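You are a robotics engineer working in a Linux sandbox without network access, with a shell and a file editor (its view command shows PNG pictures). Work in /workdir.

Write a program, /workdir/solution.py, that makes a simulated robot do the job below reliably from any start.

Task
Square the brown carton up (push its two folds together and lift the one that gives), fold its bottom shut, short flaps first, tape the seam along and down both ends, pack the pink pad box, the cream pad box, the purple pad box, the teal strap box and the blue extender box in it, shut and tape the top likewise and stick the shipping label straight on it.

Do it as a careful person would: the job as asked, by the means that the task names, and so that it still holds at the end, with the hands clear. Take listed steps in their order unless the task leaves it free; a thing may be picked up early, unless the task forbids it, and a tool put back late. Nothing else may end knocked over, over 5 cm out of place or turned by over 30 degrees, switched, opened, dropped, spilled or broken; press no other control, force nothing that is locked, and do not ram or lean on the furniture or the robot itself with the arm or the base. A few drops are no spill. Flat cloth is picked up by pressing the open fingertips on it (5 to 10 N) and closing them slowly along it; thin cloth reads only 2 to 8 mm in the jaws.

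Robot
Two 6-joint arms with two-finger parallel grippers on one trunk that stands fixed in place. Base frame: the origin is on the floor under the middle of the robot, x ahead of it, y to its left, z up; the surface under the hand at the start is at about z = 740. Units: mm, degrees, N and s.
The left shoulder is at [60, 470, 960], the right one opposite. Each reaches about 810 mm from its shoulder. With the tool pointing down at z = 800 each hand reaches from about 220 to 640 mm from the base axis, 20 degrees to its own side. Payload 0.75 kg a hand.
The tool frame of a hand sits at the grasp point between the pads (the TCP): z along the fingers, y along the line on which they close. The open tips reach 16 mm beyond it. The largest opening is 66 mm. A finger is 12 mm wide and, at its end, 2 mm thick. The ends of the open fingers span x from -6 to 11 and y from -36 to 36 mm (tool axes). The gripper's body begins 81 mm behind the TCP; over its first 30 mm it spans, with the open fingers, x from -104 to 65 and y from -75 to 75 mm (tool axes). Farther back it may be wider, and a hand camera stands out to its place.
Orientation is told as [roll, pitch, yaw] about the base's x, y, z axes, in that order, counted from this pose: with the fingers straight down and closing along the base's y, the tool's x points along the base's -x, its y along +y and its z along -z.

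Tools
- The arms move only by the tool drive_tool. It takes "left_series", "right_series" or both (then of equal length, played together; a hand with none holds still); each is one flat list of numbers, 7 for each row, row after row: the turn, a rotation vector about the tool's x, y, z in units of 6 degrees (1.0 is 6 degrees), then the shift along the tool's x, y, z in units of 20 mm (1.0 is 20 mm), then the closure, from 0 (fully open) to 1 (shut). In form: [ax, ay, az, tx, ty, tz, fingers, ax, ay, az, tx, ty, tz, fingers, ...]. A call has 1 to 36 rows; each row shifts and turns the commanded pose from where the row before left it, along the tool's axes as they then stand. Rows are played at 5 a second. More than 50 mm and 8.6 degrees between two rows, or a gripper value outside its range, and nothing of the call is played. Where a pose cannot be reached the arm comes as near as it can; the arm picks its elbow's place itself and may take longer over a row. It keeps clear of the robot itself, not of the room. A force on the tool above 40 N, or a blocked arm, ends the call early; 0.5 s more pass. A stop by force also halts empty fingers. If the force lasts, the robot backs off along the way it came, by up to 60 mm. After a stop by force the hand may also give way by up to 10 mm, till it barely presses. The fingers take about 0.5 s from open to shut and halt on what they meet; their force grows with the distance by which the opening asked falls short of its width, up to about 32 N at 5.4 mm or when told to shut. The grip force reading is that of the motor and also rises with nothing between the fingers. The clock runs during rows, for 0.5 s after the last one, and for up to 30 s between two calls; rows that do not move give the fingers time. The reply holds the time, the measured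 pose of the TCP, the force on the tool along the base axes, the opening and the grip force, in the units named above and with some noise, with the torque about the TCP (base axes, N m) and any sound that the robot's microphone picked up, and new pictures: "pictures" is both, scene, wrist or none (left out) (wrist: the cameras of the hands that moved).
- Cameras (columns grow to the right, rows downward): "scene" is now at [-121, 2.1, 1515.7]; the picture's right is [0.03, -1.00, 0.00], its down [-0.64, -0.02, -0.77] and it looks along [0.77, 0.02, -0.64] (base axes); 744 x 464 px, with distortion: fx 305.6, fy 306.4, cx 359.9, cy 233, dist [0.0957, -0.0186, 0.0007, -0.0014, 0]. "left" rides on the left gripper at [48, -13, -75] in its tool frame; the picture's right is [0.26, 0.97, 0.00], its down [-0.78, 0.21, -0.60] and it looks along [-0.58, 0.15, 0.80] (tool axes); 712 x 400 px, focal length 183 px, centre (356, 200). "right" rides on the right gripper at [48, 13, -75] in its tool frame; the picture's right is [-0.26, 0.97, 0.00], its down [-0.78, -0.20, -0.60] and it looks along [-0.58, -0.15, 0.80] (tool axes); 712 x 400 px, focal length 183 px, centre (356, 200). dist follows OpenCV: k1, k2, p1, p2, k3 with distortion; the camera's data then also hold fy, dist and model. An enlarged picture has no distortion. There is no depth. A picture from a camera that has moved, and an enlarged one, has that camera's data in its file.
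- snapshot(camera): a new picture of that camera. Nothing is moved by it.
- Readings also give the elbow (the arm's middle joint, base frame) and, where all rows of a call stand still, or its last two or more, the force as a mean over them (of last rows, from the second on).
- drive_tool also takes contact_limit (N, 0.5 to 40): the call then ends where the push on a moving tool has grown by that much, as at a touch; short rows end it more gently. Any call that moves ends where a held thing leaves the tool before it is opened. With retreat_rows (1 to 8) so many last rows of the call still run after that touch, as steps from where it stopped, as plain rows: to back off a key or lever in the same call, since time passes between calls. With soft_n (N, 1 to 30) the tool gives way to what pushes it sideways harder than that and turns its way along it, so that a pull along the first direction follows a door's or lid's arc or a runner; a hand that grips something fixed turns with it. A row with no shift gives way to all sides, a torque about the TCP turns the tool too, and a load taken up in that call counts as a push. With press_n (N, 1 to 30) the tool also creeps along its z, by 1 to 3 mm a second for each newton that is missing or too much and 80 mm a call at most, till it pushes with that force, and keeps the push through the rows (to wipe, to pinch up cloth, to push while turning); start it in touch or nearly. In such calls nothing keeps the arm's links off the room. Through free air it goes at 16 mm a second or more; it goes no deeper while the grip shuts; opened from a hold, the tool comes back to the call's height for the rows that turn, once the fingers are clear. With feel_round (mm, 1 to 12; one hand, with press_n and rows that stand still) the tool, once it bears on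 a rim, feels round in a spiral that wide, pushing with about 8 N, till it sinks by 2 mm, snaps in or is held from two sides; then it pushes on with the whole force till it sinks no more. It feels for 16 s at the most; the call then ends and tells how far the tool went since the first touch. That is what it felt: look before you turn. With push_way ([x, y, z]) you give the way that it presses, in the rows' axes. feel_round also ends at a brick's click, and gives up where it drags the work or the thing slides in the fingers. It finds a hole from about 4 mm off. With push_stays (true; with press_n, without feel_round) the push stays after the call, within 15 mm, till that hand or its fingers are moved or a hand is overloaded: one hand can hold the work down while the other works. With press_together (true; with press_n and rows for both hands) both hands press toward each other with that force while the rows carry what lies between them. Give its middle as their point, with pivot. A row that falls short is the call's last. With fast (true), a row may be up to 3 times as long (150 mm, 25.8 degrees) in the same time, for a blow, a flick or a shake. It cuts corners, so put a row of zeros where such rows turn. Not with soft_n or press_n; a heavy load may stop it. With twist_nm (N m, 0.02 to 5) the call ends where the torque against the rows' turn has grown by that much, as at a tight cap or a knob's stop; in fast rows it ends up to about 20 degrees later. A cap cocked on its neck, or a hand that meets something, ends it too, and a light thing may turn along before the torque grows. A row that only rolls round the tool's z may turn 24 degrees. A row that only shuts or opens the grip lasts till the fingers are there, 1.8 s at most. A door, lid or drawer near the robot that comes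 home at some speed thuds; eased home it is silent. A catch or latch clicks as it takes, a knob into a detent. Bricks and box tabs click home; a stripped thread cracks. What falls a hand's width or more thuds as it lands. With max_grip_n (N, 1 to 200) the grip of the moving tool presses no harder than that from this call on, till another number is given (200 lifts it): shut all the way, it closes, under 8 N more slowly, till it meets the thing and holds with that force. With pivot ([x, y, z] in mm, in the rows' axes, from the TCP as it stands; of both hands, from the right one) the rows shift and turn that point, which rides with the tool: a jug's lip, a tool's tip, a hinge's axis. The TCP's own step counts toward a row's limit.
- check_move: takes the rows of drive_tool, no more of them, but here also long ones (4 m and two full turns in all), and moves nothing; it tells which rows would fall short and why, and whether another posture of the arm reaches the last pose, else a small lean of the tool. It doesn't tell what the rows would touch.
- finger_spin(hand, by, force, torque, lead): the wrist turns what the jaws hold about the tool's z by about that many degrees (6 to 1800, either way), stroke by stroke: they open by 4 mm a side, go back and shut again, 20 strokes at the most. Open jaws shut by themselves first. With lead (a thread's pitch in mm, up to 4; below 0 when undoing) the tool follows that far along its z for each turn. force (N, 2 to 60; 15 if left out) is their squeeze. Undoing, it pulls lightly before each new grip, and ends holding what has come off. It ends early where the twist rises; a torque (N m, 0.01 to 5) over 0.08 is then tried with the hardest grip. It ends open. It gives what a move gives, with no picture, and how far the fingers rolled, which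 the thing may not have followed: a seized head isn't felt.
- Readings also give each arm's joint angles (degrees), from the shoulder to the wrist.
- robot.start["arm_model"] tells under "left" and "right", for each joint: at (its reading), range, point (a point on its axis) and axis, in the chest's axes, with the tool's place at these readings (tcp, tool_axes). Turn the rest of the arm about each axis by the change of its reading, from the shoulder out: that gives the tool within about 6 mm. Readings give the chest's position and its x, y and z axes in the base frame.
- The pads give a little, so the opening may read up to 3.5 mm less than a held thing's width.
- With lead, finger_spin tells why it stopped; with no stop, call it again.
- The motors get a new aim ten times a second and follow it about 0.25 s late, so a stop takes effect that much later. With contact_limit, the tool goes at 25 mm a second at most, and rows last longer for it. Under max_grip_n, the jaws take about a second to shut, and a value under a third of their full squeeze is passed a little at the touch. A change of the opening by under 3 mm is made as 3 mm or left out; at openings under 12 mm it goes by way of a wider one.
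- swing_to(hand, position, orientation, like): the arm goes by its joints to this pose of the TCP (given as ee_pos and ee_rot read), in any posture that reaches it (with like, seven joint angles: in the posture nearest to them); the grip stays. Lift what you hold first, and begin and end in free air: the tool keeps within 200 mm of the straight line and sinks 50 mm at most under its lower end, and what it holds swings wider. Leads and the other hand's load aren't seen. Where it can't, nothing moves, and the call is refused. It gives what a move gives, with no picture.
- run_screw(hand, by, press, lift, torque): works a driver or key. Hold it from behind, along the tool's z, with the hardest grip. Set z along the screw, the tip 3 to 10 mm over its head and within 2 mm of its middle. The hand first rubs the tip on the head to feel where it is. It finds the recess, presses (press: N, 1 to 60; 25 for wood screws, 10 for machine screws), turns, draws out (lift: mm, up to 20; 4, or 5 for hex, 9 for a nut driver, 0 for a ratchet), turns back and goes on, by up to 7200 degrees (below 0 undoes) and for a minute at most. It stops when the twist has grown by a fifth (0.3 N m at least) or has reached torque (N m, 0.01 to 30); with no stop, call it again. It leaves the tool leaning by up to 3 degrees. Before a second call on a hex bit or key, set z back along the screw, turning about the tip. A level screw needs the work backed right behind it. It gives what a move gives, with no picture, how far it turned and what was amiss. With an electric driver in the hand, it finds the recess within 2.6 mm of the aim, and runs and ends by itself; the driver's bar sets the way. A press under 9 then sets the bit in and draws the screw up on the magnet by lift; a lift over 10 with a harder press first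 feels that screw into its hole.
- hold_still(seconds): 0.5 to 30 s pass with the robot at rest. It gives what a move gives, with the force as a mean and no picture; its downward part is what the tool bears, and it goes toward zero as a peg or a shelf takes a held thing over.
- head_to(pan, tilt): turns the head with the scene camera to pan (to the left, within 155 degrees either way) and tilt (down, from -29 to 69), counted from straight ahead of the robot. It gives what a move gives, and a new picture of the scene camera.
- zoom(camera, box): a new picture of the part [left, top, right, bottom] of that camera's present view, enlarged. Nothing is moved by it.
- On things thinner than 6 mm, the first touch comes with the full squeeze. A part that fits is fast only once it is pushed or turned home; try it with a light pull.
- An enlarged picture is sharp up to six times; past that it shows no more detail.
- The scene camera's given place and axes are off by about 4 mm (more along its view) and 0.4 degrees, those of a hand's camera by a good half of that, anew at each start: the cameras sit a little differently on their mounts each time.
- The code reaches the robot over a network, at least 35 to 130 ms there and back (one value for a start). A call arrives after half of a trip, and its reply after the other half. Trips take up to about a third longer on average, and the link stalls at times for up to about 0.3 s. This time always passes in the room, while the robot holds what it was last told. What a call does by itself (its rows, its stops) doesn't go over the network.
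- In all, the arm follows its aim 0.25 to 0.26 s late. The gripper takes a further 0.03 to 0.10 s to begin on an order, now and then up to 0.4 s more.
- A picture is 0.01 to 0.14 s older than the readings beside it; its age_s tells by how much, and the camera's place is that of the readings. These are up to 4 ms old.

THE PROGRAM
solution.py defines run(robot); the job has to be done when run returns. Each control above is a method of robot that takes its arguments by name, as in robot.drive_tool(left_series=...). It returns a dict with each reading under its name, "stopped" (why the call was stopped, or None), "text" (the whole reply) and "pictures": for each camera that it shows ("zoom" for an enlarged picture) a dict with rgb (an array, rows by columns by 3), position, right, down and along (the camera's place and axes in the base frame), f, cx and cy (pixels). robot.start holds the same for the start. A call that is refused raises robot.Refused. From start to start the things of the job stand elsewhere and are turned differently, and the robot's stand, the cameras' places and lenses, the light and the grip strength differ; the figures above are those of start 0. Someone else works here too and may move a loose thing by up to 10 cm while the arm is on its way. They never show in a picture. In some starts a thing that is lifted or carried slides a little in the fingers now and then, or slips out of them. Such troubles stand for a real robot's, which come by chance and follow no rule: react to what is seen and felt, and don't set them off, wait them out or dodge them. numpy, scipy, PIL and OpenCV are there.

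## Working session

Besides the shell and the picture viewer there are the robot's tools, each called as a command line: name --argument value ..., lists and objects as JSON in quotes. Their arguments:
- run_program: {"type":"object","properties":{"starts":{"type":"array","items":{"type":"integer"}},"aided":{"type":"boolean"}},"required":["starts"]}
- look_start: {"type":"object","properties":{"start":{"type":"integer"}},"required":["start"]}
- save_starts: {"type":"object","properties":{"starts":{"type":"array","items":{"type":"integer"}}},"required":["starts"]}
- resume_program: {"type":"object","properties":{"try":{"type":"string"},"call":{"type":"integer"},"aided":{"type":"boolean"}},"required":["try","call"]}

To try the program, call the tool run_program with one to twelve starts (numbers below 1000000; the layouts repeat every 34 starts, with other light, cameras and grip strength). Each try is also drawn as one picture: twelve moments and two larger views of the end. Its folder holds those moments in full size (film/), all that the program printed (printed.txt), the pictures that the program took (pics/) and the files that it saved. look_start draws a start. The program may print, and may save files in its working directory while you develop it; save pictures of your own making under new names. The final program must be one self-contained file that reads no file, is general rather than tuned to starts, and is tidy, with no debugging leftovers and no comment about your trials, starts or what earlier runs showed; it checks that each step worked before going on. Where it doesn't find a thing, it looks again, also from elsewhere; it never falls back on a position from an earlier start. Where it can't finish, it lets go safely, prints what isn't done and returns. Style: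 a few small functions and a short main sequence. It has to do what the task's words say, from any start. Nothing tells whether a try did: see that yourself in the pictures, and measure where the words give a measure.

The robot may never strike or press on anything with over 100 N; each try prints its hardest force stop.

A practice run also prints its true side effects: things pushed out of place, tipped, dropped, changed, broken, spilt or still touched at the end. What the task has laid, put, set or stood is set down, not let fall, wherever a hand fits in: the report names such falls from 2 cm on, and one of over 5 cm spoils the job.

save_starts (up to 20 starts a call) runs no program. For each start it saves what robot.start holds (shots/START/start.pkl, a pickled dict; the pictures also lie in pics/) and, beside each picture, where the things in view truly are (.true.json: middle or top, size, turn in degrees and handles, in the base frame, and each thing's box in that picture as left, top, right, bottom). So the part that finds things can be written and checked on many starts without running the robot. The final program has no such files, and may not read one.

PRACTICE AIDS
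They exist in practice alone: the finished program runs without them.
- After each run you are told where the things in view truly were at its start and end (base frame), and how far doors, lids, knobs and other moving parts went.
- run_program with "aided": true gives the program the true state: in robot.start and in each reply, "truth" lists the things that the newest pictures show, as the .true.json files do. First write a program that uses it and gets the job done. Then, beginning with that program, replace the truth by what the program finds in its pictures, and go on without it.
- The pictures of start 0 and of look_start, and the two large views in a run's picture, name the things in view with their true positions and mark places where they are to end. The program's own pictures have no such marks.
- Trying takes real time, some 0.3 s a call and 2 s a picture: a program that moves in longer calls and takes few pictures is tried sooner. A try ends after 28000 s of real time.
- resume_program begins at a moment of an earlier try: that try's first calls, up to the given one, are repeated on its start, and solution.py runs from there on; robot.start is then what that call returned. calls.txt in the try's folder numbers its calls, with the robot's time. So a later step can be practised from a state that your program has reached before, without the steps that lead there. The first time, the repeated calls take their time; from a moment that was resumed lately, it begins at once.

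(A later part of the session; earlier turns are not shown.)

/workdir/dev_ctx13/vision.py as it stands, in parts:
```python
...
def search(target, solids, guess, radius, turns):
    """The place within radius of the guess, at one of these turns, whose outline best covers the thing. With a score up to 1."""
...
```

```bash
cd /workdir && cat > /tmp/a.py <<'EOF'
import re,glob,sys
for d in sorted(glob.glob('/workdir/runs/%s*'%sys.argv[1])):
    L=open(d+'/log.txt').read().split('\n'); on=False; n=0
    for l in L:
        if 'roll [-134' in l: on=True; out=[]; h=''; n+=1; k=0
        if not on: continue
        if 'heard' in l: h=re.search(r"heard: ([a-z, ]*)",l)[1].replace('rip','R').replace('snap','S').replace(', ','')
        m=re.search(r"roll \[(.*?)\] w (\S+) l (\S+) t (\S+) m \[(.*?)\] true \[(.*?)\] mine \[(.*?)\]",l)
        if m:
            k+=1; f=lambda s:[int(float(x)) for x in s.split()]; C,M,T,I=f(m[1]),f(m[5]),f(m[6]),f(m[7])
            if k==3: w0=float(m[2]); x0=T[0]-C[0]
            if k>3 and C[0]>-135: out.append(f"{T[1]},{T[2]}:{C[0]+x0+139}"+h)
            if h or len(out)>7:
                on=False
                if n<=3: print(d[-2:],*out)
            h=''
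EOF
python3 /tmp/a.py 094
```

```text
35 -3,-16:4 -5,-15:8 -8,-16:12R
36 3,-15:0 3,-15:4 1,-17:8 1,-17:12 11,-20:4 7,-21:10 -11,-25:4 -10,-21:10
36 -1,-17:6 -1,-18:10 -5,-20:14 -8,-23:18 3,-27:10 2,-26:16 -22,-28:10 -19,-25:16
36 -3,-16:5 -4,-19:9 -6,-18:13 -11,-21:17 0,-24:9 -2,-26:15 -23,-25:9 -23,-26:15
37 -9,-15:9R
37 1,-13:4 0,-12:8 1,-13:12 -3,-15:16R
41 -4,-15:5 -3,-16:9 -6,-17:13R
41 0,-7:3 0,-6:7 -4,-6:11 -2,-10:15R
44 -1,-18:9 -1,-15:13 -1,-16:17R
44 -1,-12:5 -1,-13:9 1,-13:13 -3,-16:17R
49 -6,-12:7 -11,-10:11 -14,-13:15R
49 0,-12:0 -3,-12:4 -5,-13:8 -7,-17:12 1,-18:4 1,-20:10 -23,-20:4 -20,-19:10
49 -3,-10:2 -3,-11:6 -5,-10:10 -7,-13:14 1,-15:6 3,-16:12 -19,-16:6 -18,-15:12
50 -12,-16:8 -12,-14:12 -12,-12:16R
50 -1,-17:7 -3,-15:11R
55 0,-13:5 0,-11:9 -3,-12:13 -8,-15:17 0,-20:9 0,-19:15 -20,-20:9 -19,-21:15
55 -1,-17:10R
55 1,-8:-3 2,-11:1 0,-10:5 -2,-14:9 7,-16:1 6,-16:7 -15,-16:1 -14,-16:7
62 -2,-20:11 -6,-18:15 -8,-21:19 -7,-21:23R
62
65 9,-28:-5 8,-27:-1 5,-30:3 2,-33:7 12,-32:-1 13,-30:5 -10,-35:-1 -9,-32:5
65 12,-19:6 7,-22:10 3,-29:14 1,-28:18 9,-32:10 10,-32:16 -12,-30:10 -13,-33:16
66 -2,-18:9 -4,-14:13 -3,-14:17R
66 3,-18:7 1,-16:11 1,-14:15 1,-16:19R
66 3,-17:10 3,-16:14 1,-15:18R
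67 -2,-18:7 -2,-18:11 -3,-16:15R
67 0,-14:2 -1,-14:6 -1,-14:10 -2,-16:14 7,-22:6 8,-21:12 -13,-28:6 -13,-24:12
```

```bash
cd /workdir && wc dev/core.py dev/vision.py dev/plan.py dev/steps.py dev/dbg.py && cat dev/steps.py
```

```text
  440  2502 19922 dev/core.py
  361  2489 18484 dev/vision.py
  322  2346 16004 dev/plan.py
  655  3874 29879 dev/steps.py
   94   423  5766 dev/dbg.py
 1872 11634 90055 total


# ---------------------------------------------------------------- handling the carton

def still_there(rig, name):
    """Looks once more just before a thing is touched."""
    place = rig.places[name]
    if apart(place, find(rig, name, free=())) > 10:
        raise Failed(f"the {name} has been moved")


def look_closely(rig, arm, name, place, grasp, back, solids=None):
    """Brings a hand to so far behind its pose grasp(place), and finds the thing anew with its camera."""
    p, R = grasp(place)
    rig.enter({arm: [(p - back * R[:, 2], R, OPEN), (p, R)]})
    seen, quality = locate(rig.snap(arm.hand), name, place, 25, 8, solids)
    note("  seen", place, seen, thing(rig, name))
    if quality < SURE or apart(seen, place) > 25:
        raise Failed(f"the {name} has been moved")
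    return seen


def tips(arm):
    return arm.pose[0] + 16 * arm.pose[1][:, 2]


def both(rig, *poses):
    """The ways of both arms through poses that are given as functions of the hand."""
    return {arm: [pose(hand) for pose in poses] for hand, arm in rig.arms.items()}


def slide_flat_carton(rig):
    """Slides the flat carton under the fingertips to where both hands get at its folds."""
    on = lambda place, up: lambda hand: on_flat(hand, place, up)
    flat = find(rig, "flat carton")
    goal = squaring_place(rig, flat)
    for _ in range(3):
        if apart(flat, goal) < 9:
            break
        rig.enter(both(rig, on(flat, 40), on(goal, 0)))
        still_there(rig, "flat carton")
        rig.move(both(rig, *(on(place, -5) for place in np.linspace(flat, goal, 6))), step=10)
        rig.show("  slid " + state(rig))
        rig.settle(rig.left, rig.right, within=3, ways=vec(1, 1, 0, 0, 0, 0))
        rig.show("  slid " + state(rig))
        rig.left.trim = rig.right.trim = np.zeros(6)
        rig.move(both(rig, on(goal, -5), on(goal, 50)), step=15)
        park(rig, *HANDS)
        flat = find(rig, "flat carton")
    return flat


def part_folds(rig, flat):
    """Feels for the table at both folds, pushes these together and lifts the right one. Returns where the carton then lies."""
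    left, right, along = rig.left, rig.right, frame(flat)[1][:, 0]
    up, lag = ((2, 23), (0, 23), (3.5, 20), (-1.5, 27), (2, 28))[rig.attempt]
    beside = at_fold(flat, 2, -16)
    still_there(rig, "flat carton")
    rig.move({left: [behind_fold(flat, 2, 0, 10)], right: [raised(beside, 5)]}, step=5)
    rig.settle(left, right, tries=2)
    rig.press_in(lambda depth: {left: behind_fold(flat, 2, 0, -depth)}, range(-2, 9, 2), 5)
    rig.press_in(lambda depth: {right: raised(beside, -depth)}, range(4, 15, 2), 4)
    up += right.pose[0][2] - beside[0][2]
    rig.show(f"  stands {up:.1f}")
    lifted = lambda angle, press: raised(at_fold(flat, angle, press), up)
    rig.go(right, lifted(2, -16))
    press = rig.press_in(lambda depth: {right: lifted(2, depth)}, range(0, 58, 3), lag)
    shift = (tips(right) - frame(flat)[0]) @ along - 203
    rig.show(f"squeezed {press} {shift:.1f} " + state(rig))
    flat = flat + shift * along
    way = [lifted(angle, np.interp(angle, [8, 25, 40], [press + shift, 4, 0])) for angle in (*range(3, 10), *np.arange(10, 51, 2.5))]
    rig.play({right: way})
    with suppress(Failed):
        if find_opened(rig, flat)[1] > 25:
            return flat
    rig.play({right: [at_fold(flat, angle, 0) for angle in range(48, 3, -4)]})
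    raise Failed("the carton has not opened")


def raise_walls(rig, flat, angle, slide):
    """Lifts the right fold from this angle on, and leans the walls over till their creases keep them upright."""
    left, right, along = rig.left, rig.right, frame(flat)[1][:, 0]
    rig.enter({left: [behind_fold(flat, angle, 0, 50), behind_fold(flat, angle), behind_fold(flat, 90, slide)],
               right: [raised(at_fold(flat, angle, -16), 50), *(at_fold(flat, a, 0, slide * (a > 50)) for a in (angle, 90, 135))]})
    rig.move({left: [behind_fold(flat, angle, 0, 22)], right: [raised(at_fold(flat, angle, -16), 16)]}, step=20)
    rig.settle(left, right)
    if angle < 8:
        pushed = part_folds(rig, flat)
        flat, slide = pushed, slide + (flat - pushed) @ along
    else:
        rig.move({left: [behind_fold(flat, angle, 0, 2)], right: [at_fold(flat, angle, -16)]}, step=5)
        rig.go(right, *(at_fold(flat, a, np.interp(a, [25, 40], [8, 0])) for a in np.linspace(angle, max(angle, 50), 12)), step=6)
    angles = np.linspace(max(angle, 50), 90, 24)
    shares = np.interp(angles, [50, 76], [0, 1])
    rig.play({left: [behind_fold(flat, a, slide * s + 4 * min(1, 5 * s), min(12, 120 * s)) for a, s in zip(angles, shares)],
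              right: [at_fold(flat, a, 0, slide * s) for a, s in zip([*angles, 92, 94], [*shares, 1, 1])]})
    rig.show(f"  upright {state(rig)}")
    press = rig.press_in(lambda depth: {right: at_fold(flat, 95, depth, slide)}, range(2, 15, 2), 8)
    rig.shift(left, 120 * Z - 60 * along)
    rig.leave(left)
    rig.play({right: [at_fold(flat, a, press, slide) for a in range(98, 138, 3)]})
    rig.show(f"  over {state(rig)}", right)
    rig.call("hold_still", seconds=8)
    rig.play({right: [at_fold(flat, a, np.interp(a, [80, 92, 98], [-9, 0, press]), slide) for a in range(137, 79, -3)]})
    rig.shift(right, 50 * Z + 50 * along)


def square_up(rig):
    """Raises the walls, from wherever they are, unless they stand square."""
    def look():
        park(rig, *HANDS)
        rig.places["carton"], angle = find_opened(rig, rig.places.get("carton", rig.places["flat carton"]))
        return rig.places["carton"], angle

    place, angle = look()
    if angle < 8:
        rig.places["flat carton"] = place
        raise_walls(rig, slide_flat_carton(rig), 2, SLIDE)
    elif abs(angle - 90) > 7:
        raise_walls(rig, place + turn(Z, place[2]) @ X * 85 * (1 - cos(angle)), min(angle, 88), SLIDE * (angle < 50) / 2)
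    if abs(look()[1] - 90) > 7:
        raise Failed("the carton does not stay square")


def true_up(rig, place):
    """Shifts the clasping hands past each other till the carton, which stands on its open flaps, has no skew."""
    shape = lambda v: placed([solid + np.outer(solid[:, 1], X) * sin(v[3]) for solid in carton(FLAP, FLAP)], *v[:3])
    for _ in range(4):
        target = Target(rig.zoom(np.vstack(shape([*place, 0]))), "card")
        (*place, skew), match = fit([target], shape, [*place, 0], [10, 10, 5, 5], (25, 15, 8, 4))
        note(f"  skew {vec(*place, skew)} {match} {state(rig)}")
        if abs(skew) < 1.2:
            break
        across = turn(Z, place[2]) @ Y * LONG * sin(np.clip(skew, -6, 6))
        rig.move({arm: [(arm.goal[0] + across * side, arm.goal[1])] for arm, side in ((rig.left, 1), (rig.right, -1))}, step=3)


def carry(rig, name, end, heights, touch, angles):
    """Clasps the carton by its end walls and sets it down at the place end, rolling it away from the robot between two angles.

    heights are those of its walls' middle at 0 and at 90 degrees; touch is where it is held at 0, from that middle.
    """
    start = find(rig, name, rig.places["carton"])

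    def held(share, lift, gap):
        angle = np.interp(share, [0, 1], angles)
        height = heights[0] * cos(angle) + heights[1] * sin(angle) + lift
        middle, R = frame(start + (end - start) * min(1, 2 * share), TABLE + height)
        return {arm: clasp(arm.hand, middle + R @ turn(X, -angle) @ touch, R, 90 - angle, gap) for arm in rig.arms.values()}

    each = lambda *rows: {arm: [row[arm] for row in rows] for arm in rig.arms.values()}
    rig.enter(each(held(0, 0, 25), *(held(share, 25, -8) for share in np.linspace(0, 1, 5)), held(1, 0, 8)))
    still_there(rig, name)
    rig.settle(rig.left, rig.right, within=3)
    gap = -rig.press_in(lambda depth: held(0, 0, -depth), range(0, 17, 2), 15)
    steps = [(0, 8), (0, 16), *((share, 25) for share in np.linspace(0, 1, 25)), *((1, lift) for lift in (15, 10, 6, 3, 0, -2))]
    rig.play(each(*(held(*step, gap) for step in steps)))
    rig.places["carton"] = end
    rig.show(f"  down {state(rig)}")
    if name in ("lying carton", "carton with its bottom open"):
        true_up(rig, end)
    back = lambda arm, by, up: (arm.goal[0] - own_end(arm.hand, frame(end)[1]) @ X * (by - gap) + up * Z, arm.goal[1])
    rig.move({arm: [back(arm, 8, 0), back(arm, 20, 35)] for arm in rig.arms.values()}, step=5)
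    park(rig, *HANDS)


def tumble(rig, before, after, end, heights, touch):
    """Rolls the carton onto its next side and to the place end, unless it lies on that side already."""
    rolled = lambda: recognise(rig, (before, after), rig.places["carton"], 150) == after
    rig.work_place = end
    if not rolled():
        carry(rig, before, end, heights, touch, (0, 90))
        if not rolled():
            raise Failed("the carton has not rolled over")


def keep_in_reach(rig, side):
    """Finds the carton that has this side up, and lifts it back to the work place if it has strayed. Returns the state of its flaps."""
    def look():
        name = recognise(rig, [f"carton with its {side} {state}" for state in ("open", "loose", "shut")], rig.places["carton"])
        rig.places["carton"] = find(rig, name, rig.places["carton"])
        return name

    name = look()
    goal = rig.work_place + CREEP * ("open" not in name)
    if apart(rig.places["carton"], goal) > 30 and rig.attempt < 4:
        carry(rig, name, goal, (0, UNDER[side] + DEEP), vec(0, -34 * (side == "top"), 55), (90, 90))
        name = look()
    return name.split()[-1]


def turn_bottom_up(rig):
    tumble(rig, "lying carton", "carton with its bottom open", bottom_up_place(rig), (WIDE, DEEP + FLAP), 55 * Z)


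# ---------------------------------------------------------------- folding and taping

def pinch_long_flaps(rig, rim, R):
    """Folds in the short flaps, then takes the long ones low down, which keeps the short ones under, and starts them."""
    short = lambda angle: lambda hand: short_flap(hand, rim, R, angle)
    long = lambda angle, up, *closure: lambda hand: long_flap(hand, rim, R, angle, 40, up, *closure)
    rig.play(both(rig, *map(short, range(-20, 106, 8))))
    rig.call("hold_still", seconds=5)
    note("  short " + state(rig))
    rig.move(both(rig, short(30), lambda hand: raised(short(30)(hand), 70), long(0, 110, OPEN), long(0, 50)), step=20)
    rig.move(both(rig, long(0, 50, opening(16)), long(0, 0)), step=8)
    rig.settle(rig.left, rig.right, within=2.5)
    rig.play(both(rig, *[long(0, 0, SHUT)] * 3, *(long(angle, 0) for angle in range(0, 51, 5))))
    rig.call("hold_still", seconds=2)
    note("  rolled " + state(rig))


def leave_long_flap(rig, arm, rim, R):
    rig.go(arm, long_flap(arm.hand, rim, R, 24, 40, 0))
    rig.grip(arm, opening(24))
    rig.go(arm, long_flap(arm.hand, rim, R, 22, 35, 45), step=10)
    rig.go(arm, long_flap(arm.hand, rim, R, 22, -35, 80), step=15)


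def find_rim(rig, side, state, *args, **options):
    """The middle of the carton's rim and its axes, with this side up and its flaps in this state."""
    place = rig.places["carton"] = find(rig, f"carton with its {side} {state}", rig.places["carton"], *args, **options)
    return frame(place, TABLE + UNDER[side] + 2 * DEEP)


def fold_flaps(rig, side):
    """Folds the short flaps in, then the long ones, and leaves the left hand on these."""
    left, right = rig.left, rig.right
    rim, R = find_rim(rig, side, "open")
    ways = {arm: [*(short_flap(arm.hand, rim, R, a) for a in (-25, 105)),
                  *(long_flap(arm.hand, rim, R, a, 40, up) for a, up in ((0, 110), (0, 0), (50, 0)))] for arm in (left, right)}
    ways[right] += [far_flap(rim, R, 0), far_flap(rim, R, 90)]
    rig.enter(ways)
    still_there(rig, f"carton with its {side} open")
    pinch_long_flaps(rig, rim, R)
    leave_long_flap(rig, right, rim, R)
    rig.go(right, raised(right.goal, 45), raised(far_flap(rim, R, 5), 60), far_flap(rim, R, 5), step=20)
    note("  behind " + state(rig))
    rig.go(right, *(far_flap(rim, R, angle) for angle in range(12, 91, 6)), far_flap(rim, R, 90, 18), step=7)
    note("  far " + state(rig))
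    leave_long_flap(rig, left, rim, R)
    rim, R = find_rim(rig, side, "ajar", 50, 16, free=())
    rig.swing(left, *near_flap(rim, R, 10, -35)[:2], (False, True))
    rig.grip(left, OPEN)
    rig.go(left, near_flap(rim, R, 10), step=15)
    note("  round " + state(rig))
    rig.go(left, *(near_flap(rim, R, angle) for angle in range(18, 91, 6)), step=7)
    rig.bear(left, HOLD)
    rig.shift(right, 60 * Z)
    park(rig, "right")


def hold_shut(rig, side):
    """Leaves the left hand holding all four flaps down; those that have been folded before need only a push."""
    state = keep_in_reach(rig, side)
    if state == "open":
        return fold_flaps(rig, side)
    pose = near_flap(*find_rim(rig, side, state), 90)
    rig.enter({rig.left: [raised(pose, 75), pose]})
    rig.go(rig.left, pose, step=6)
    rig.bear(rig.left, HOLD)


def held_gun(arm, grip):
    """The pose of the gun in this hand."""
    p, R = arm.pose
    return p - R @ grip[1].T @ grip[0], R @ grip[1].T


def measure_grip(rig, grip):
    """How the gun truly sits in the right hand."""
    def slipped(v):
        return grip[0] + v[:3], grip[1] @ spin(v[3:])

    shape = lambda v: moved(whole_gun(), *held_gun(rig.right, slipped(v)))
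    target = Target(rig.zoom(np.vstack(shape(np.zeros(6))), margin=0.2), "tape")
    for pivot in (0, 15, -15, 30, 45):
        values, (match,) = fit([target], shape, vec(0, 0, 0, 0, pivot, 0), [3, 1.5, 1.5, 1.5, 8, 4], (45, 30, 15, 8, 4))
        note(f"  grip {values} {match:.2f}", gunlog(rig, grip=slipped(values)))
        if match > 0.4 and 12 < rig.right.width < 30:
            return slipped(values)
    raise Failed("the tape gun is not in the hand")


def take_gun(rig):
    """Picks up the tape gun by its handle. Returns how it sits in the hand."""
    right = rig.right
    place = look_closely(rig, right, "tape gun", find(rig, "tape gun", free=("right",)), on_gun, 170)
    pose = on_gun(place)
    rig.go(right, (*raised(pose, 70), opening(46)), raised(pose, 40), step=15)
    rig.settle(right)
    rig.go(right, pose, step=8)
    rig.settle(right)
    note("  at gun", gunlog(rig))
    rig.take(right, on_gun(place, GUN_HUNG))
    rig.gun_home = place if rig.gun_home is None else rig.gun_home
    rig.go(right, raised(pose, 40), step=5)
    rig.go(right, raised(pose, 260), step=15)
    return measure_grip(rig, GUN_GRIP)


def roll_gun(rig, rim, R, grip, *stops, twist=0):
    """Takes the roller through these stops, steering it back onto the seam at each. Returns the sounds heard.

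    The hand is twisted about its fingers by twist, which presses the roller on a wall as the jaws give.
    """
    right, heard = rig.right, []
    for at in stops:
        try:
            heard += rig.go(right, gun_on(rim, R, *at, (grip[0], grip[1] @ turn(Z, twist))), step=5)
< truncated lines 318-321 >
...  astray = right.miss.reshape(2, 3) @ R * [[0, 1, 0], [1, 0, 1]]
        right.trim = np.clip(right.trim + 0.7 * (astray @ R.T).ravel(), -15, 15)
        note(f"  roll {vec(*at).round()}", gunlog(rig, rim, R, grip))
    return heard


def watch_roller(rig, grip):
    """The grip, allowing for how far the gun has swung sideways in the jaws: the roller's black end shows it."""
    origin, axes = held_gun(rig.right, grip)
    end = origin + axes @ (ROLLER + 29 * Z)
    disc, guess = arc(0, 0, 12.5, range(0, 360, 30), (0,)) @ axes.T + (end[2] - TABLE) * Z, end * vec(1, 1, 0)
    place, quality = locate(rig.zoom(end + block((-60, 60), (-60, 60), (0,))), "roller", guess, 30, 0, [disc])
    aside = (place - guess)[:2] @ axes[:2, 2] * (quality > SURE)
    note(f"  aside {-aside:.0f} q {quality:.2f}")
    return grip[0], turn(Y, np.degrees(aside / 180)) @ grip[1]


def follow(rig, side):
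    """The rim of the carton whose flaps are held shut, from what the hands leave in sight of their edges."""
    height = UNDER[side] + 2 * DEEP
    lid = lambda place: placed(cuboid(2 * LONG, 2 * WIDE, 1, height), *place)
    target = Target(rig.zoom(lid(rig.places["carton"])[0], margin=0.25), "card")
    place, (match,) = fit([target], lid, rig.places["carton"], [10, 10, 4], (45, 25, 12, 6, 4))
    note(f"  follow {place} {match:.2f}", thing(rig, "inside top"))
    if match > 0.2:
        rig.places["carton"] = place
    return frame(rig.places["carton"], TABLE + height)


def hold_beyond_seam(rig, rim, R):
    """Moves the left hand out of the gun's way, and lets it bear on the carton again."""
    left, pose = rig.left, beyond_seam(rim, R)
    rig.bear(left, 0)
    rig.shift(left, 50 * Z)
    rig.swing(left, *raised(pose, 50)[:2], (False, True))
    rig.go(left, raised(pose, 8), step=15)
    rig.go(left, pose, step=4)
    with suppress(Failed):
        rig.bear(left, HOLD)
    rig.show("  bears " + state(rig), left)


def tape_right_end(rig, rim, R, grip):
    """Presses the roller on the right wall till the tape takes, and rolls it up and over the rim."""
    roll = partial(roll_gun, rig, rim, R, grip)
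    roll((LONG + 25, -28, 9))
    with suppress(Failed):
        rig.settle(rig.right)
    twist = next((twist for twist in range(0, 22, 3) if "rip" in roll((LONG, -28, 9), twist=twist)), None)
    if twist is None:
        roll((LONG + 25, -28, 9))
        raise Failed("the tape does not take")
    roll((LONG - 3, -17, 9), (LONG - 3, -6, 9), twist=twist)
    roll((LONG - 4, -4, 10), (LONG + 5, 6, 12), (LONG - 4, 22, 14))


def tape_along(rig, rim, R, grip, *places):
    """Rolls the tape along the seam, watching the roller. Returns how the gun then sits in the hand."""
    for along in places:
        grip = watch_roller(rig, grip)
        roll_gun(rig, rim, R, grip, (along, -2, 12))
    return grip


def tape_left_end(rig, rim, R, grip):
    """Swings the roller over the rim, presses it lightly on the left wall, first high up, then lower down, and tips the blade onto the tape."""
    rig.right.trim = np.zeros(6)
    roll_gun(rig, rim, R, grip, (-LONG - 10, 14, 25), (-LONG - 20, 2, 46))
    with suppress(Failed):
        rig.settle(rig.right, within=3)
    grip = grip[0], turn(Y, 3) @ grip[1]
    with suppress(Failed):
        grip = measure_grip(rig, grip)
    on_wall = lambda press, height: (press - LONG, height, 50 + press / 3.5)
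    for aside, presses in ((2, (-3, 1, 5, 9)), (12, (1, 7)), (-8, (1, 7)), (2, (3,))):
        roll = partial(roll_gun, rig, rim + aside * R[:, 1], R, grip)
        roll((-LONG - 18, -2, 47))
        press = next((press for press in presses if "rip" in roll(on_wall(press, -4))), None)
        if press is not None:
            break
    any("rip" in roll(on_wall((press or 1) + more, height)) for more, height in ((1, -18), (2, -26), (6, -28), (10, -22), (14, -28)))
    any("snap" in roll((4 - LONG, -34, lean)) for lean in (48, 42, 34, 26, 18))
    rig.go(rig.right, *(gun_on(rim, R, *at, grip) for at in ((-LONG - 35, -30, 36), (-LONG - 35, 70, 30), (LONG + 45, 110, 20))), step=15)


def run_tape(rig, side, grip):
    """Lays one strip of tape up the right end, along the seam and down the left end."""
    tape_right_end(rig, *follow(rig, side), grip)
    grip, seam = measure_grip(rig, grip), follow(rig, side)
    roll_gun(rig, *seam, grip, (105, 18, 12), (103, 9, 12), (101, 3, 12), (98, -2, 12))
    grip = tape_along(rig, *seam, grip, 75, 50)
    hold_beyond_seam(rig, *seam)
    seam = follow(rig, side)
    tape_left_end(rig, *seam, tape_along(rig, *seam, grip, 23, -3, -29, -55, -81, -108))


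def taped(view, rim, R, xs, zs):
    """Whether the seam is of a warmer colour than the card beside it at all these places."""
    warm = lambda *ys: view.sample(tints(view.colour)[1], view.project(rim + block(xs, ys, zs) @ R.T))
    note("  warm", view.camera, np.round([warm(-7, 7).min(), warm(-7, 7).max(), np.median(warm(-50, 50))], 2).astype(str))
    return warm(-7, 7).min() > np.median(warm(-50, 50)) + 0.25


def check_tape(rig, side):
    """Looks at the seam from above, and at each end from the hand on that side."""
    rim, R = find_rim(rig, side, "shut")
    whole = taped(rig.zoom(rim + block((-LONG, LONG), (-55, 55), (0,)) @ R.T), rim, R, range(-110, 111, 20), (3.5,))
    for arm, end in (rig.left, -1), (rig.right, 1):
        wall, eye = rim + R @ vec(end * LONG, 0, -25), rim + R @ vec(end * (LONG + 100), -20, 100)
        rig.swing(arm, eye, aim(wall - eye, -end * R[:, 1]), (False, True))
        rig.grip(arm, OPEN)
        whole &= taped(rig.snap(arm.hand), rim, R, (end * LONG,), (-10, -22, -32))
        park(rig, arm.hand)
    if not whole:
        raise Failed("the tape does not stick all along")


def put_gun(rig, place):
    """Lays the tape gun down at this place."""
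    right, pose = rig.right, on_gun(place, GUN_HUNG)
    rig.enter({right: [raised(pose, 220), pose]})
    pose = on_gun(place, measure_grip(rig, GUN_HUNG))
    rig.go(right, raised(pose, 25), step=15)
    rig.settle(right)
    rig.go(right, raised(pose, -3), step=5)
    note("  down", gunlog(rig), thing(rig, "tape gun"))
    rig.release(right, 46)
    rig.shift(right, 70 * Z)
    park(rig, "right")
    find(rig, "tape gun", place, 60, free=("right",))


def tape_seam(rig, side):
    """Takes the gun and tapes the seam that the left hand holds shut."""
    rim, R = follow(rig, side)
    grip = take_gun(rig)
    rig.enter({rig.right: stroke(rim, R, grip)})
    run_tape(rig, side, measure_grip(rig, grip))


def close(rig, side):
    """Folds and tapes one side. Until the top is done, the gun is laid where it is out of the way."""
    hold_shut(rig, side)
    rig.show("held " + state(rig)); ck("held_" + side)
    attempt(rig, tape_seam, side, hands=("right",), tries=3)
    rig.bear(rig.left, 0)
    park(rig, "left")
    put_gun(rig, rig.gun_home if side == "top" else vec(480, min(rig.gun_home[1], -560), 5))
    check_tape(rig, side)


def lay_on_side(rig):
    tumble(rig, "carton with its bottom shut", "lying taped carton", upright_place(rig), (DEEP + FLAP, WIDE), vec(0, -50, 15))


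def stand_upright(rig):
    tumble(rig, "lying taped carton", "carton with its top open", upright_place(rig), (WIDE, DEEP + 3.5), vec(0, -34, 55))


# ---------------------------------------------------------------- packing

def check_held(arm, name):
    if abs(arm.width - GOODS[name][1]) > 6:
        raise Failed(f"the {name} box is not in the hand")


def take_box(rig, arm, name, place, lean):
    """Takes a box by its long sides, after a last look from the hand."""
    foot = foot_at(rig, place)
    grasp = lambda place: on_box(name, place, foot, lean)
    pose = grasp(look_closely(rig, arm, name, place, grasp, 105, cuboid(*GOODS[name], foot)))
    for up in (35, 21):
        rig.go(arm, raised(pose, up), step=12)
        rig.settle(arm)
    rig.go(arm, raised(pose, 6), step=4)
    rig.show("  astride", arm)
    if arm.miss[2] < -6:
        raise Failed(f"a finger has landed on the {name} box")
    rig.go(arm, pose, step=4)
    rig.settle(arm, within=2.5, tries=1)
    rig.show("  at box", arm)
    rig.take(arm, pose, 14)
    check_held(arm, name)
    rig.go(arm, raised(pose, 60), step=10)
    rig.leave(arm)
    check_held(arm, name)


def put_box(rig, arm, name, above, high):
    """Takes the held box down through the poses above(height), from high up, and lets it go."""
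    rig.enter({arm: [above(high), above(0)]})
    rig.settle(arm)
    check_held(arm, name)
    rig.go(arm, *(above(up) for up in (80, 15) if up < high), step=12)
    rig.settle(arm, within=2.5, tries=1)
    rig.go(arm, above(0), step=4)
    rig.show(f"  put {thing(rig, name)} {state(rig)}", arm)
    check_held(arm, name)
    rig.release(arm, GOODS[name][1] + 9)
    rig.go(arm, *(above(up) for up in (20, 80, high) if up <= high), step=12)


def pack(rig, name):
    """Puts a box in the carton with the right hand; the left one first brings it within its reach."""
    keep_in_reach(rig, "top")
    find(rig, name)
    place, lean, margin = grasp_choice(rig, "right", name, [20])
    if margin < 5:
        place, lean, _ = grasp_choice(rig, "left", name, [20, 30, 10, 40])
        spot = relay_place(rig, name, lean)
        take_box(rig, rig.left, name, place, lean)
        put_box(rig, rig.left, name, lambda up: on_box(name, spot, foot_at(rig, spot) + up, lean), 80)
        park(rig, "left")
        place = find(rig, name, spot, 40, 16)
    take_box(rig, rig.right, name, place, 20)
    carton_place = find(rig, "carton with its top open", rig.places["carton"], free=())
    rig.places["carton"] = carton_place
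    put_box(rig, rig.right, name, lambda up: in_slot(name, carton_place, up), 215)
    del rig.places[name]
    note("  packed", thing(rig, name), state(rig))
    park(rig, "right")


# ---------------------------------------------------------------- labelling

def hanging_label(arm, values):
    """The label in this hand: how it is shifted and turned between the fingers, and how far it droops."""
    along, across, twist, droop = values
    stiff = block((-38, 38), (0, 0.5), (-38, 0))
    limp = block((-38, 38), (0, 0.5), (0, 76)) @ turn(X, droop).T
    p, R = arm.pose
    return moved([stiff, limp], p + R @ vec(across, 0, 35 + along), R @ turn(Y, twist))


def take_label(rig):
    """Pinches the label's free end and draws it off the feeder."""
    right, place = rig.right, find(rig, "label")
    tilt = label_tilt(rig)
    at = lambda along, up, gap: on_label(place, TABLE + LABEL_LEVEL, along, up, tilt, gap)
    rig.enter({right: [at(-70, 25, 36), at(-43, -6, 36)]})
    still_there(rig, "label")
    rig.go(right, at(-68, -6, 36), step=10)
    rig.settle(right)
    rig.go(right, at(-43, -6, 36), step=4)
    rig.settle(right, within=2.5, tries=1)
    rig.grip(right, SHUT)
    rig.go(right, at(-50, 30, 0), at(-65, 90, 0), step=5)
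    note("  label", tilt, thing(rig, "label"))


def lay_label(rig, rim, R):
    """Lays the held label lengthwise on the near flap, far end first, and slips the fingers off it."""
    right, spot = rig.right, rig.places["carton"] + R @ vec(0, -42, 180)
    at = lambda along, up, gap=0: on_label(spot, rim[2] + 3.5, along, up, 25, gap)
    rig.enter({right: [at(-15, 90), at(-38, 0), at(-100, 0)]})
    rig.settle(right)
    expected = vec(0, 0, 0, 15)
    target = Target(rig.zoom(np.vstack(hanging_label(right, expected)), margin=0.5), "white")
    values, (match,) = fit([target], lambda v: hanging_label(right, v), expected, [6, 5, 6, 5], (45, 25, 12, 6, 4))
    note(f"  hanging {values} {match:.2f}", thing(rig, "shipping"))
    if match < 0.45:
        raise Failed("the label is not in the hand")
    slip = turn(Y, -values[2])
    held = lambda p, axes, closure: (p + axes @ (35 * Z - slip @ vec(values[1], 0, 35 + values[0])), axes @ slip, closure)
    rig.go(right, held(*at(-15, 75)))
    rig.settle(right)
    rig.go(right, held(*at(-15, 55)), held(*at(-29, 30)), held(*at(-38, 5)), step=4)
    rig.grip(right, opening(10))
    rig.go(right, held(*at(-85, 5, 10)), step=3)
    rig.go(right, held(*at(-110, 60, 10)), step=10)
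    park(rig, "right")


def stick_label(rig):
    rim, R = find_rim(rig, "top", "shut")
    take_label(rig)
    lay_label(rig, rim, R)


def press_label(rig):
    """Presses the label down from end to end, and checks that it sits straight."""
    _, R = find_rim(rig, "top", "shut")
    place = find(rig, "stuck label", rig.places["carton"] + R @ vec(0, -42, 0), 60, 24)
    dabs = [on_top(place, along, up) for along in (0, -24, -48, 24, 48) for up in (12, -3, -7, -7, 12)]
    rig.enter({rig.right: [raised(dabs[0], 20), *dabs]})
    rig.settle(rig.right)
    rig.go(rig.right, *dabs, step=7)
    rig.show(f"  pressed {thing(rig, 'shipping')} {state(rig)}", rig.right)
    park(rig, "right")
    find_rim(rig, "top", "shut")
    skew = find(rig, "stuck label", place, 40, 16)[2] - rig.places["carton"][2]
    note("  skew", skew)
    if abs(skew) > 6:
        print(f"The label sits {abs(skew):.0f} degrees askew.")


# ---------------------------------------------------------------- the job

def let_go(rig, hands=HANDS):
    """Takes the hands away, after setting down what they hold where they took it."""
    for arm in map(rig.arms.get, hands):
        arm.load = 0
        for trial in range(8):
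            with suppress(Failed):
                if arm.source is not None and arm.width > 10:
                    park(rig, *[arm.hand] * (trial % 4 // 3))
                    rig.enter({arm: [raised(arm.source, 60), arm.source]})
                    rig.go(arm, arm.source, step=6)
                break
        for back in (15, 10):
            with suppress(Failed):
                rig.release(arm, min(66, arm.width + 10))
                rig.go(arm, raised((arm.pose[0] - back * arm.pose[1][:, 2], arm.pose[1]), 20), step=10)
    for hand in hands * 2:
        with suppress(Failed):
            park(rig, hand)


def attempt(rig, step, *args, hands=HANDS, tries=5):
    """Does a step; where it fails, lets go and begins it again."""
    for rig.attempt in range(tries):
        try:
            return step(rig, *args)
        except Failed as failure:
            print(f"{step.__name__}: {failure}")
            note("FAILED", step.__name__, failure, state(rig)); rig.show("  where"); rig.snap("scene")
            let_go(rig, hands)
    raise Failed(f"{step.__name__} did not work")


JOB = [(calibrate,), (survey,), (square_up,), (turn_bottom_up,), (close, "bottom"), (lay_on_side,), (stand_upright,),
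       *((pack, name) for name in GOODS), (close, "top"), (stick_label,), (press_label,)]


def run(robot):
    rig = Rig(robot)
    for done, step in enumerate(JOB):
        try:
            attempt(rig, *step)
        except Failed as failure:
            print(f"Stopped, as {failure}. Not done:", ", ".join(" ".join([step.__name__, *args]) for step, *args in JOB[done:]))
            return
```

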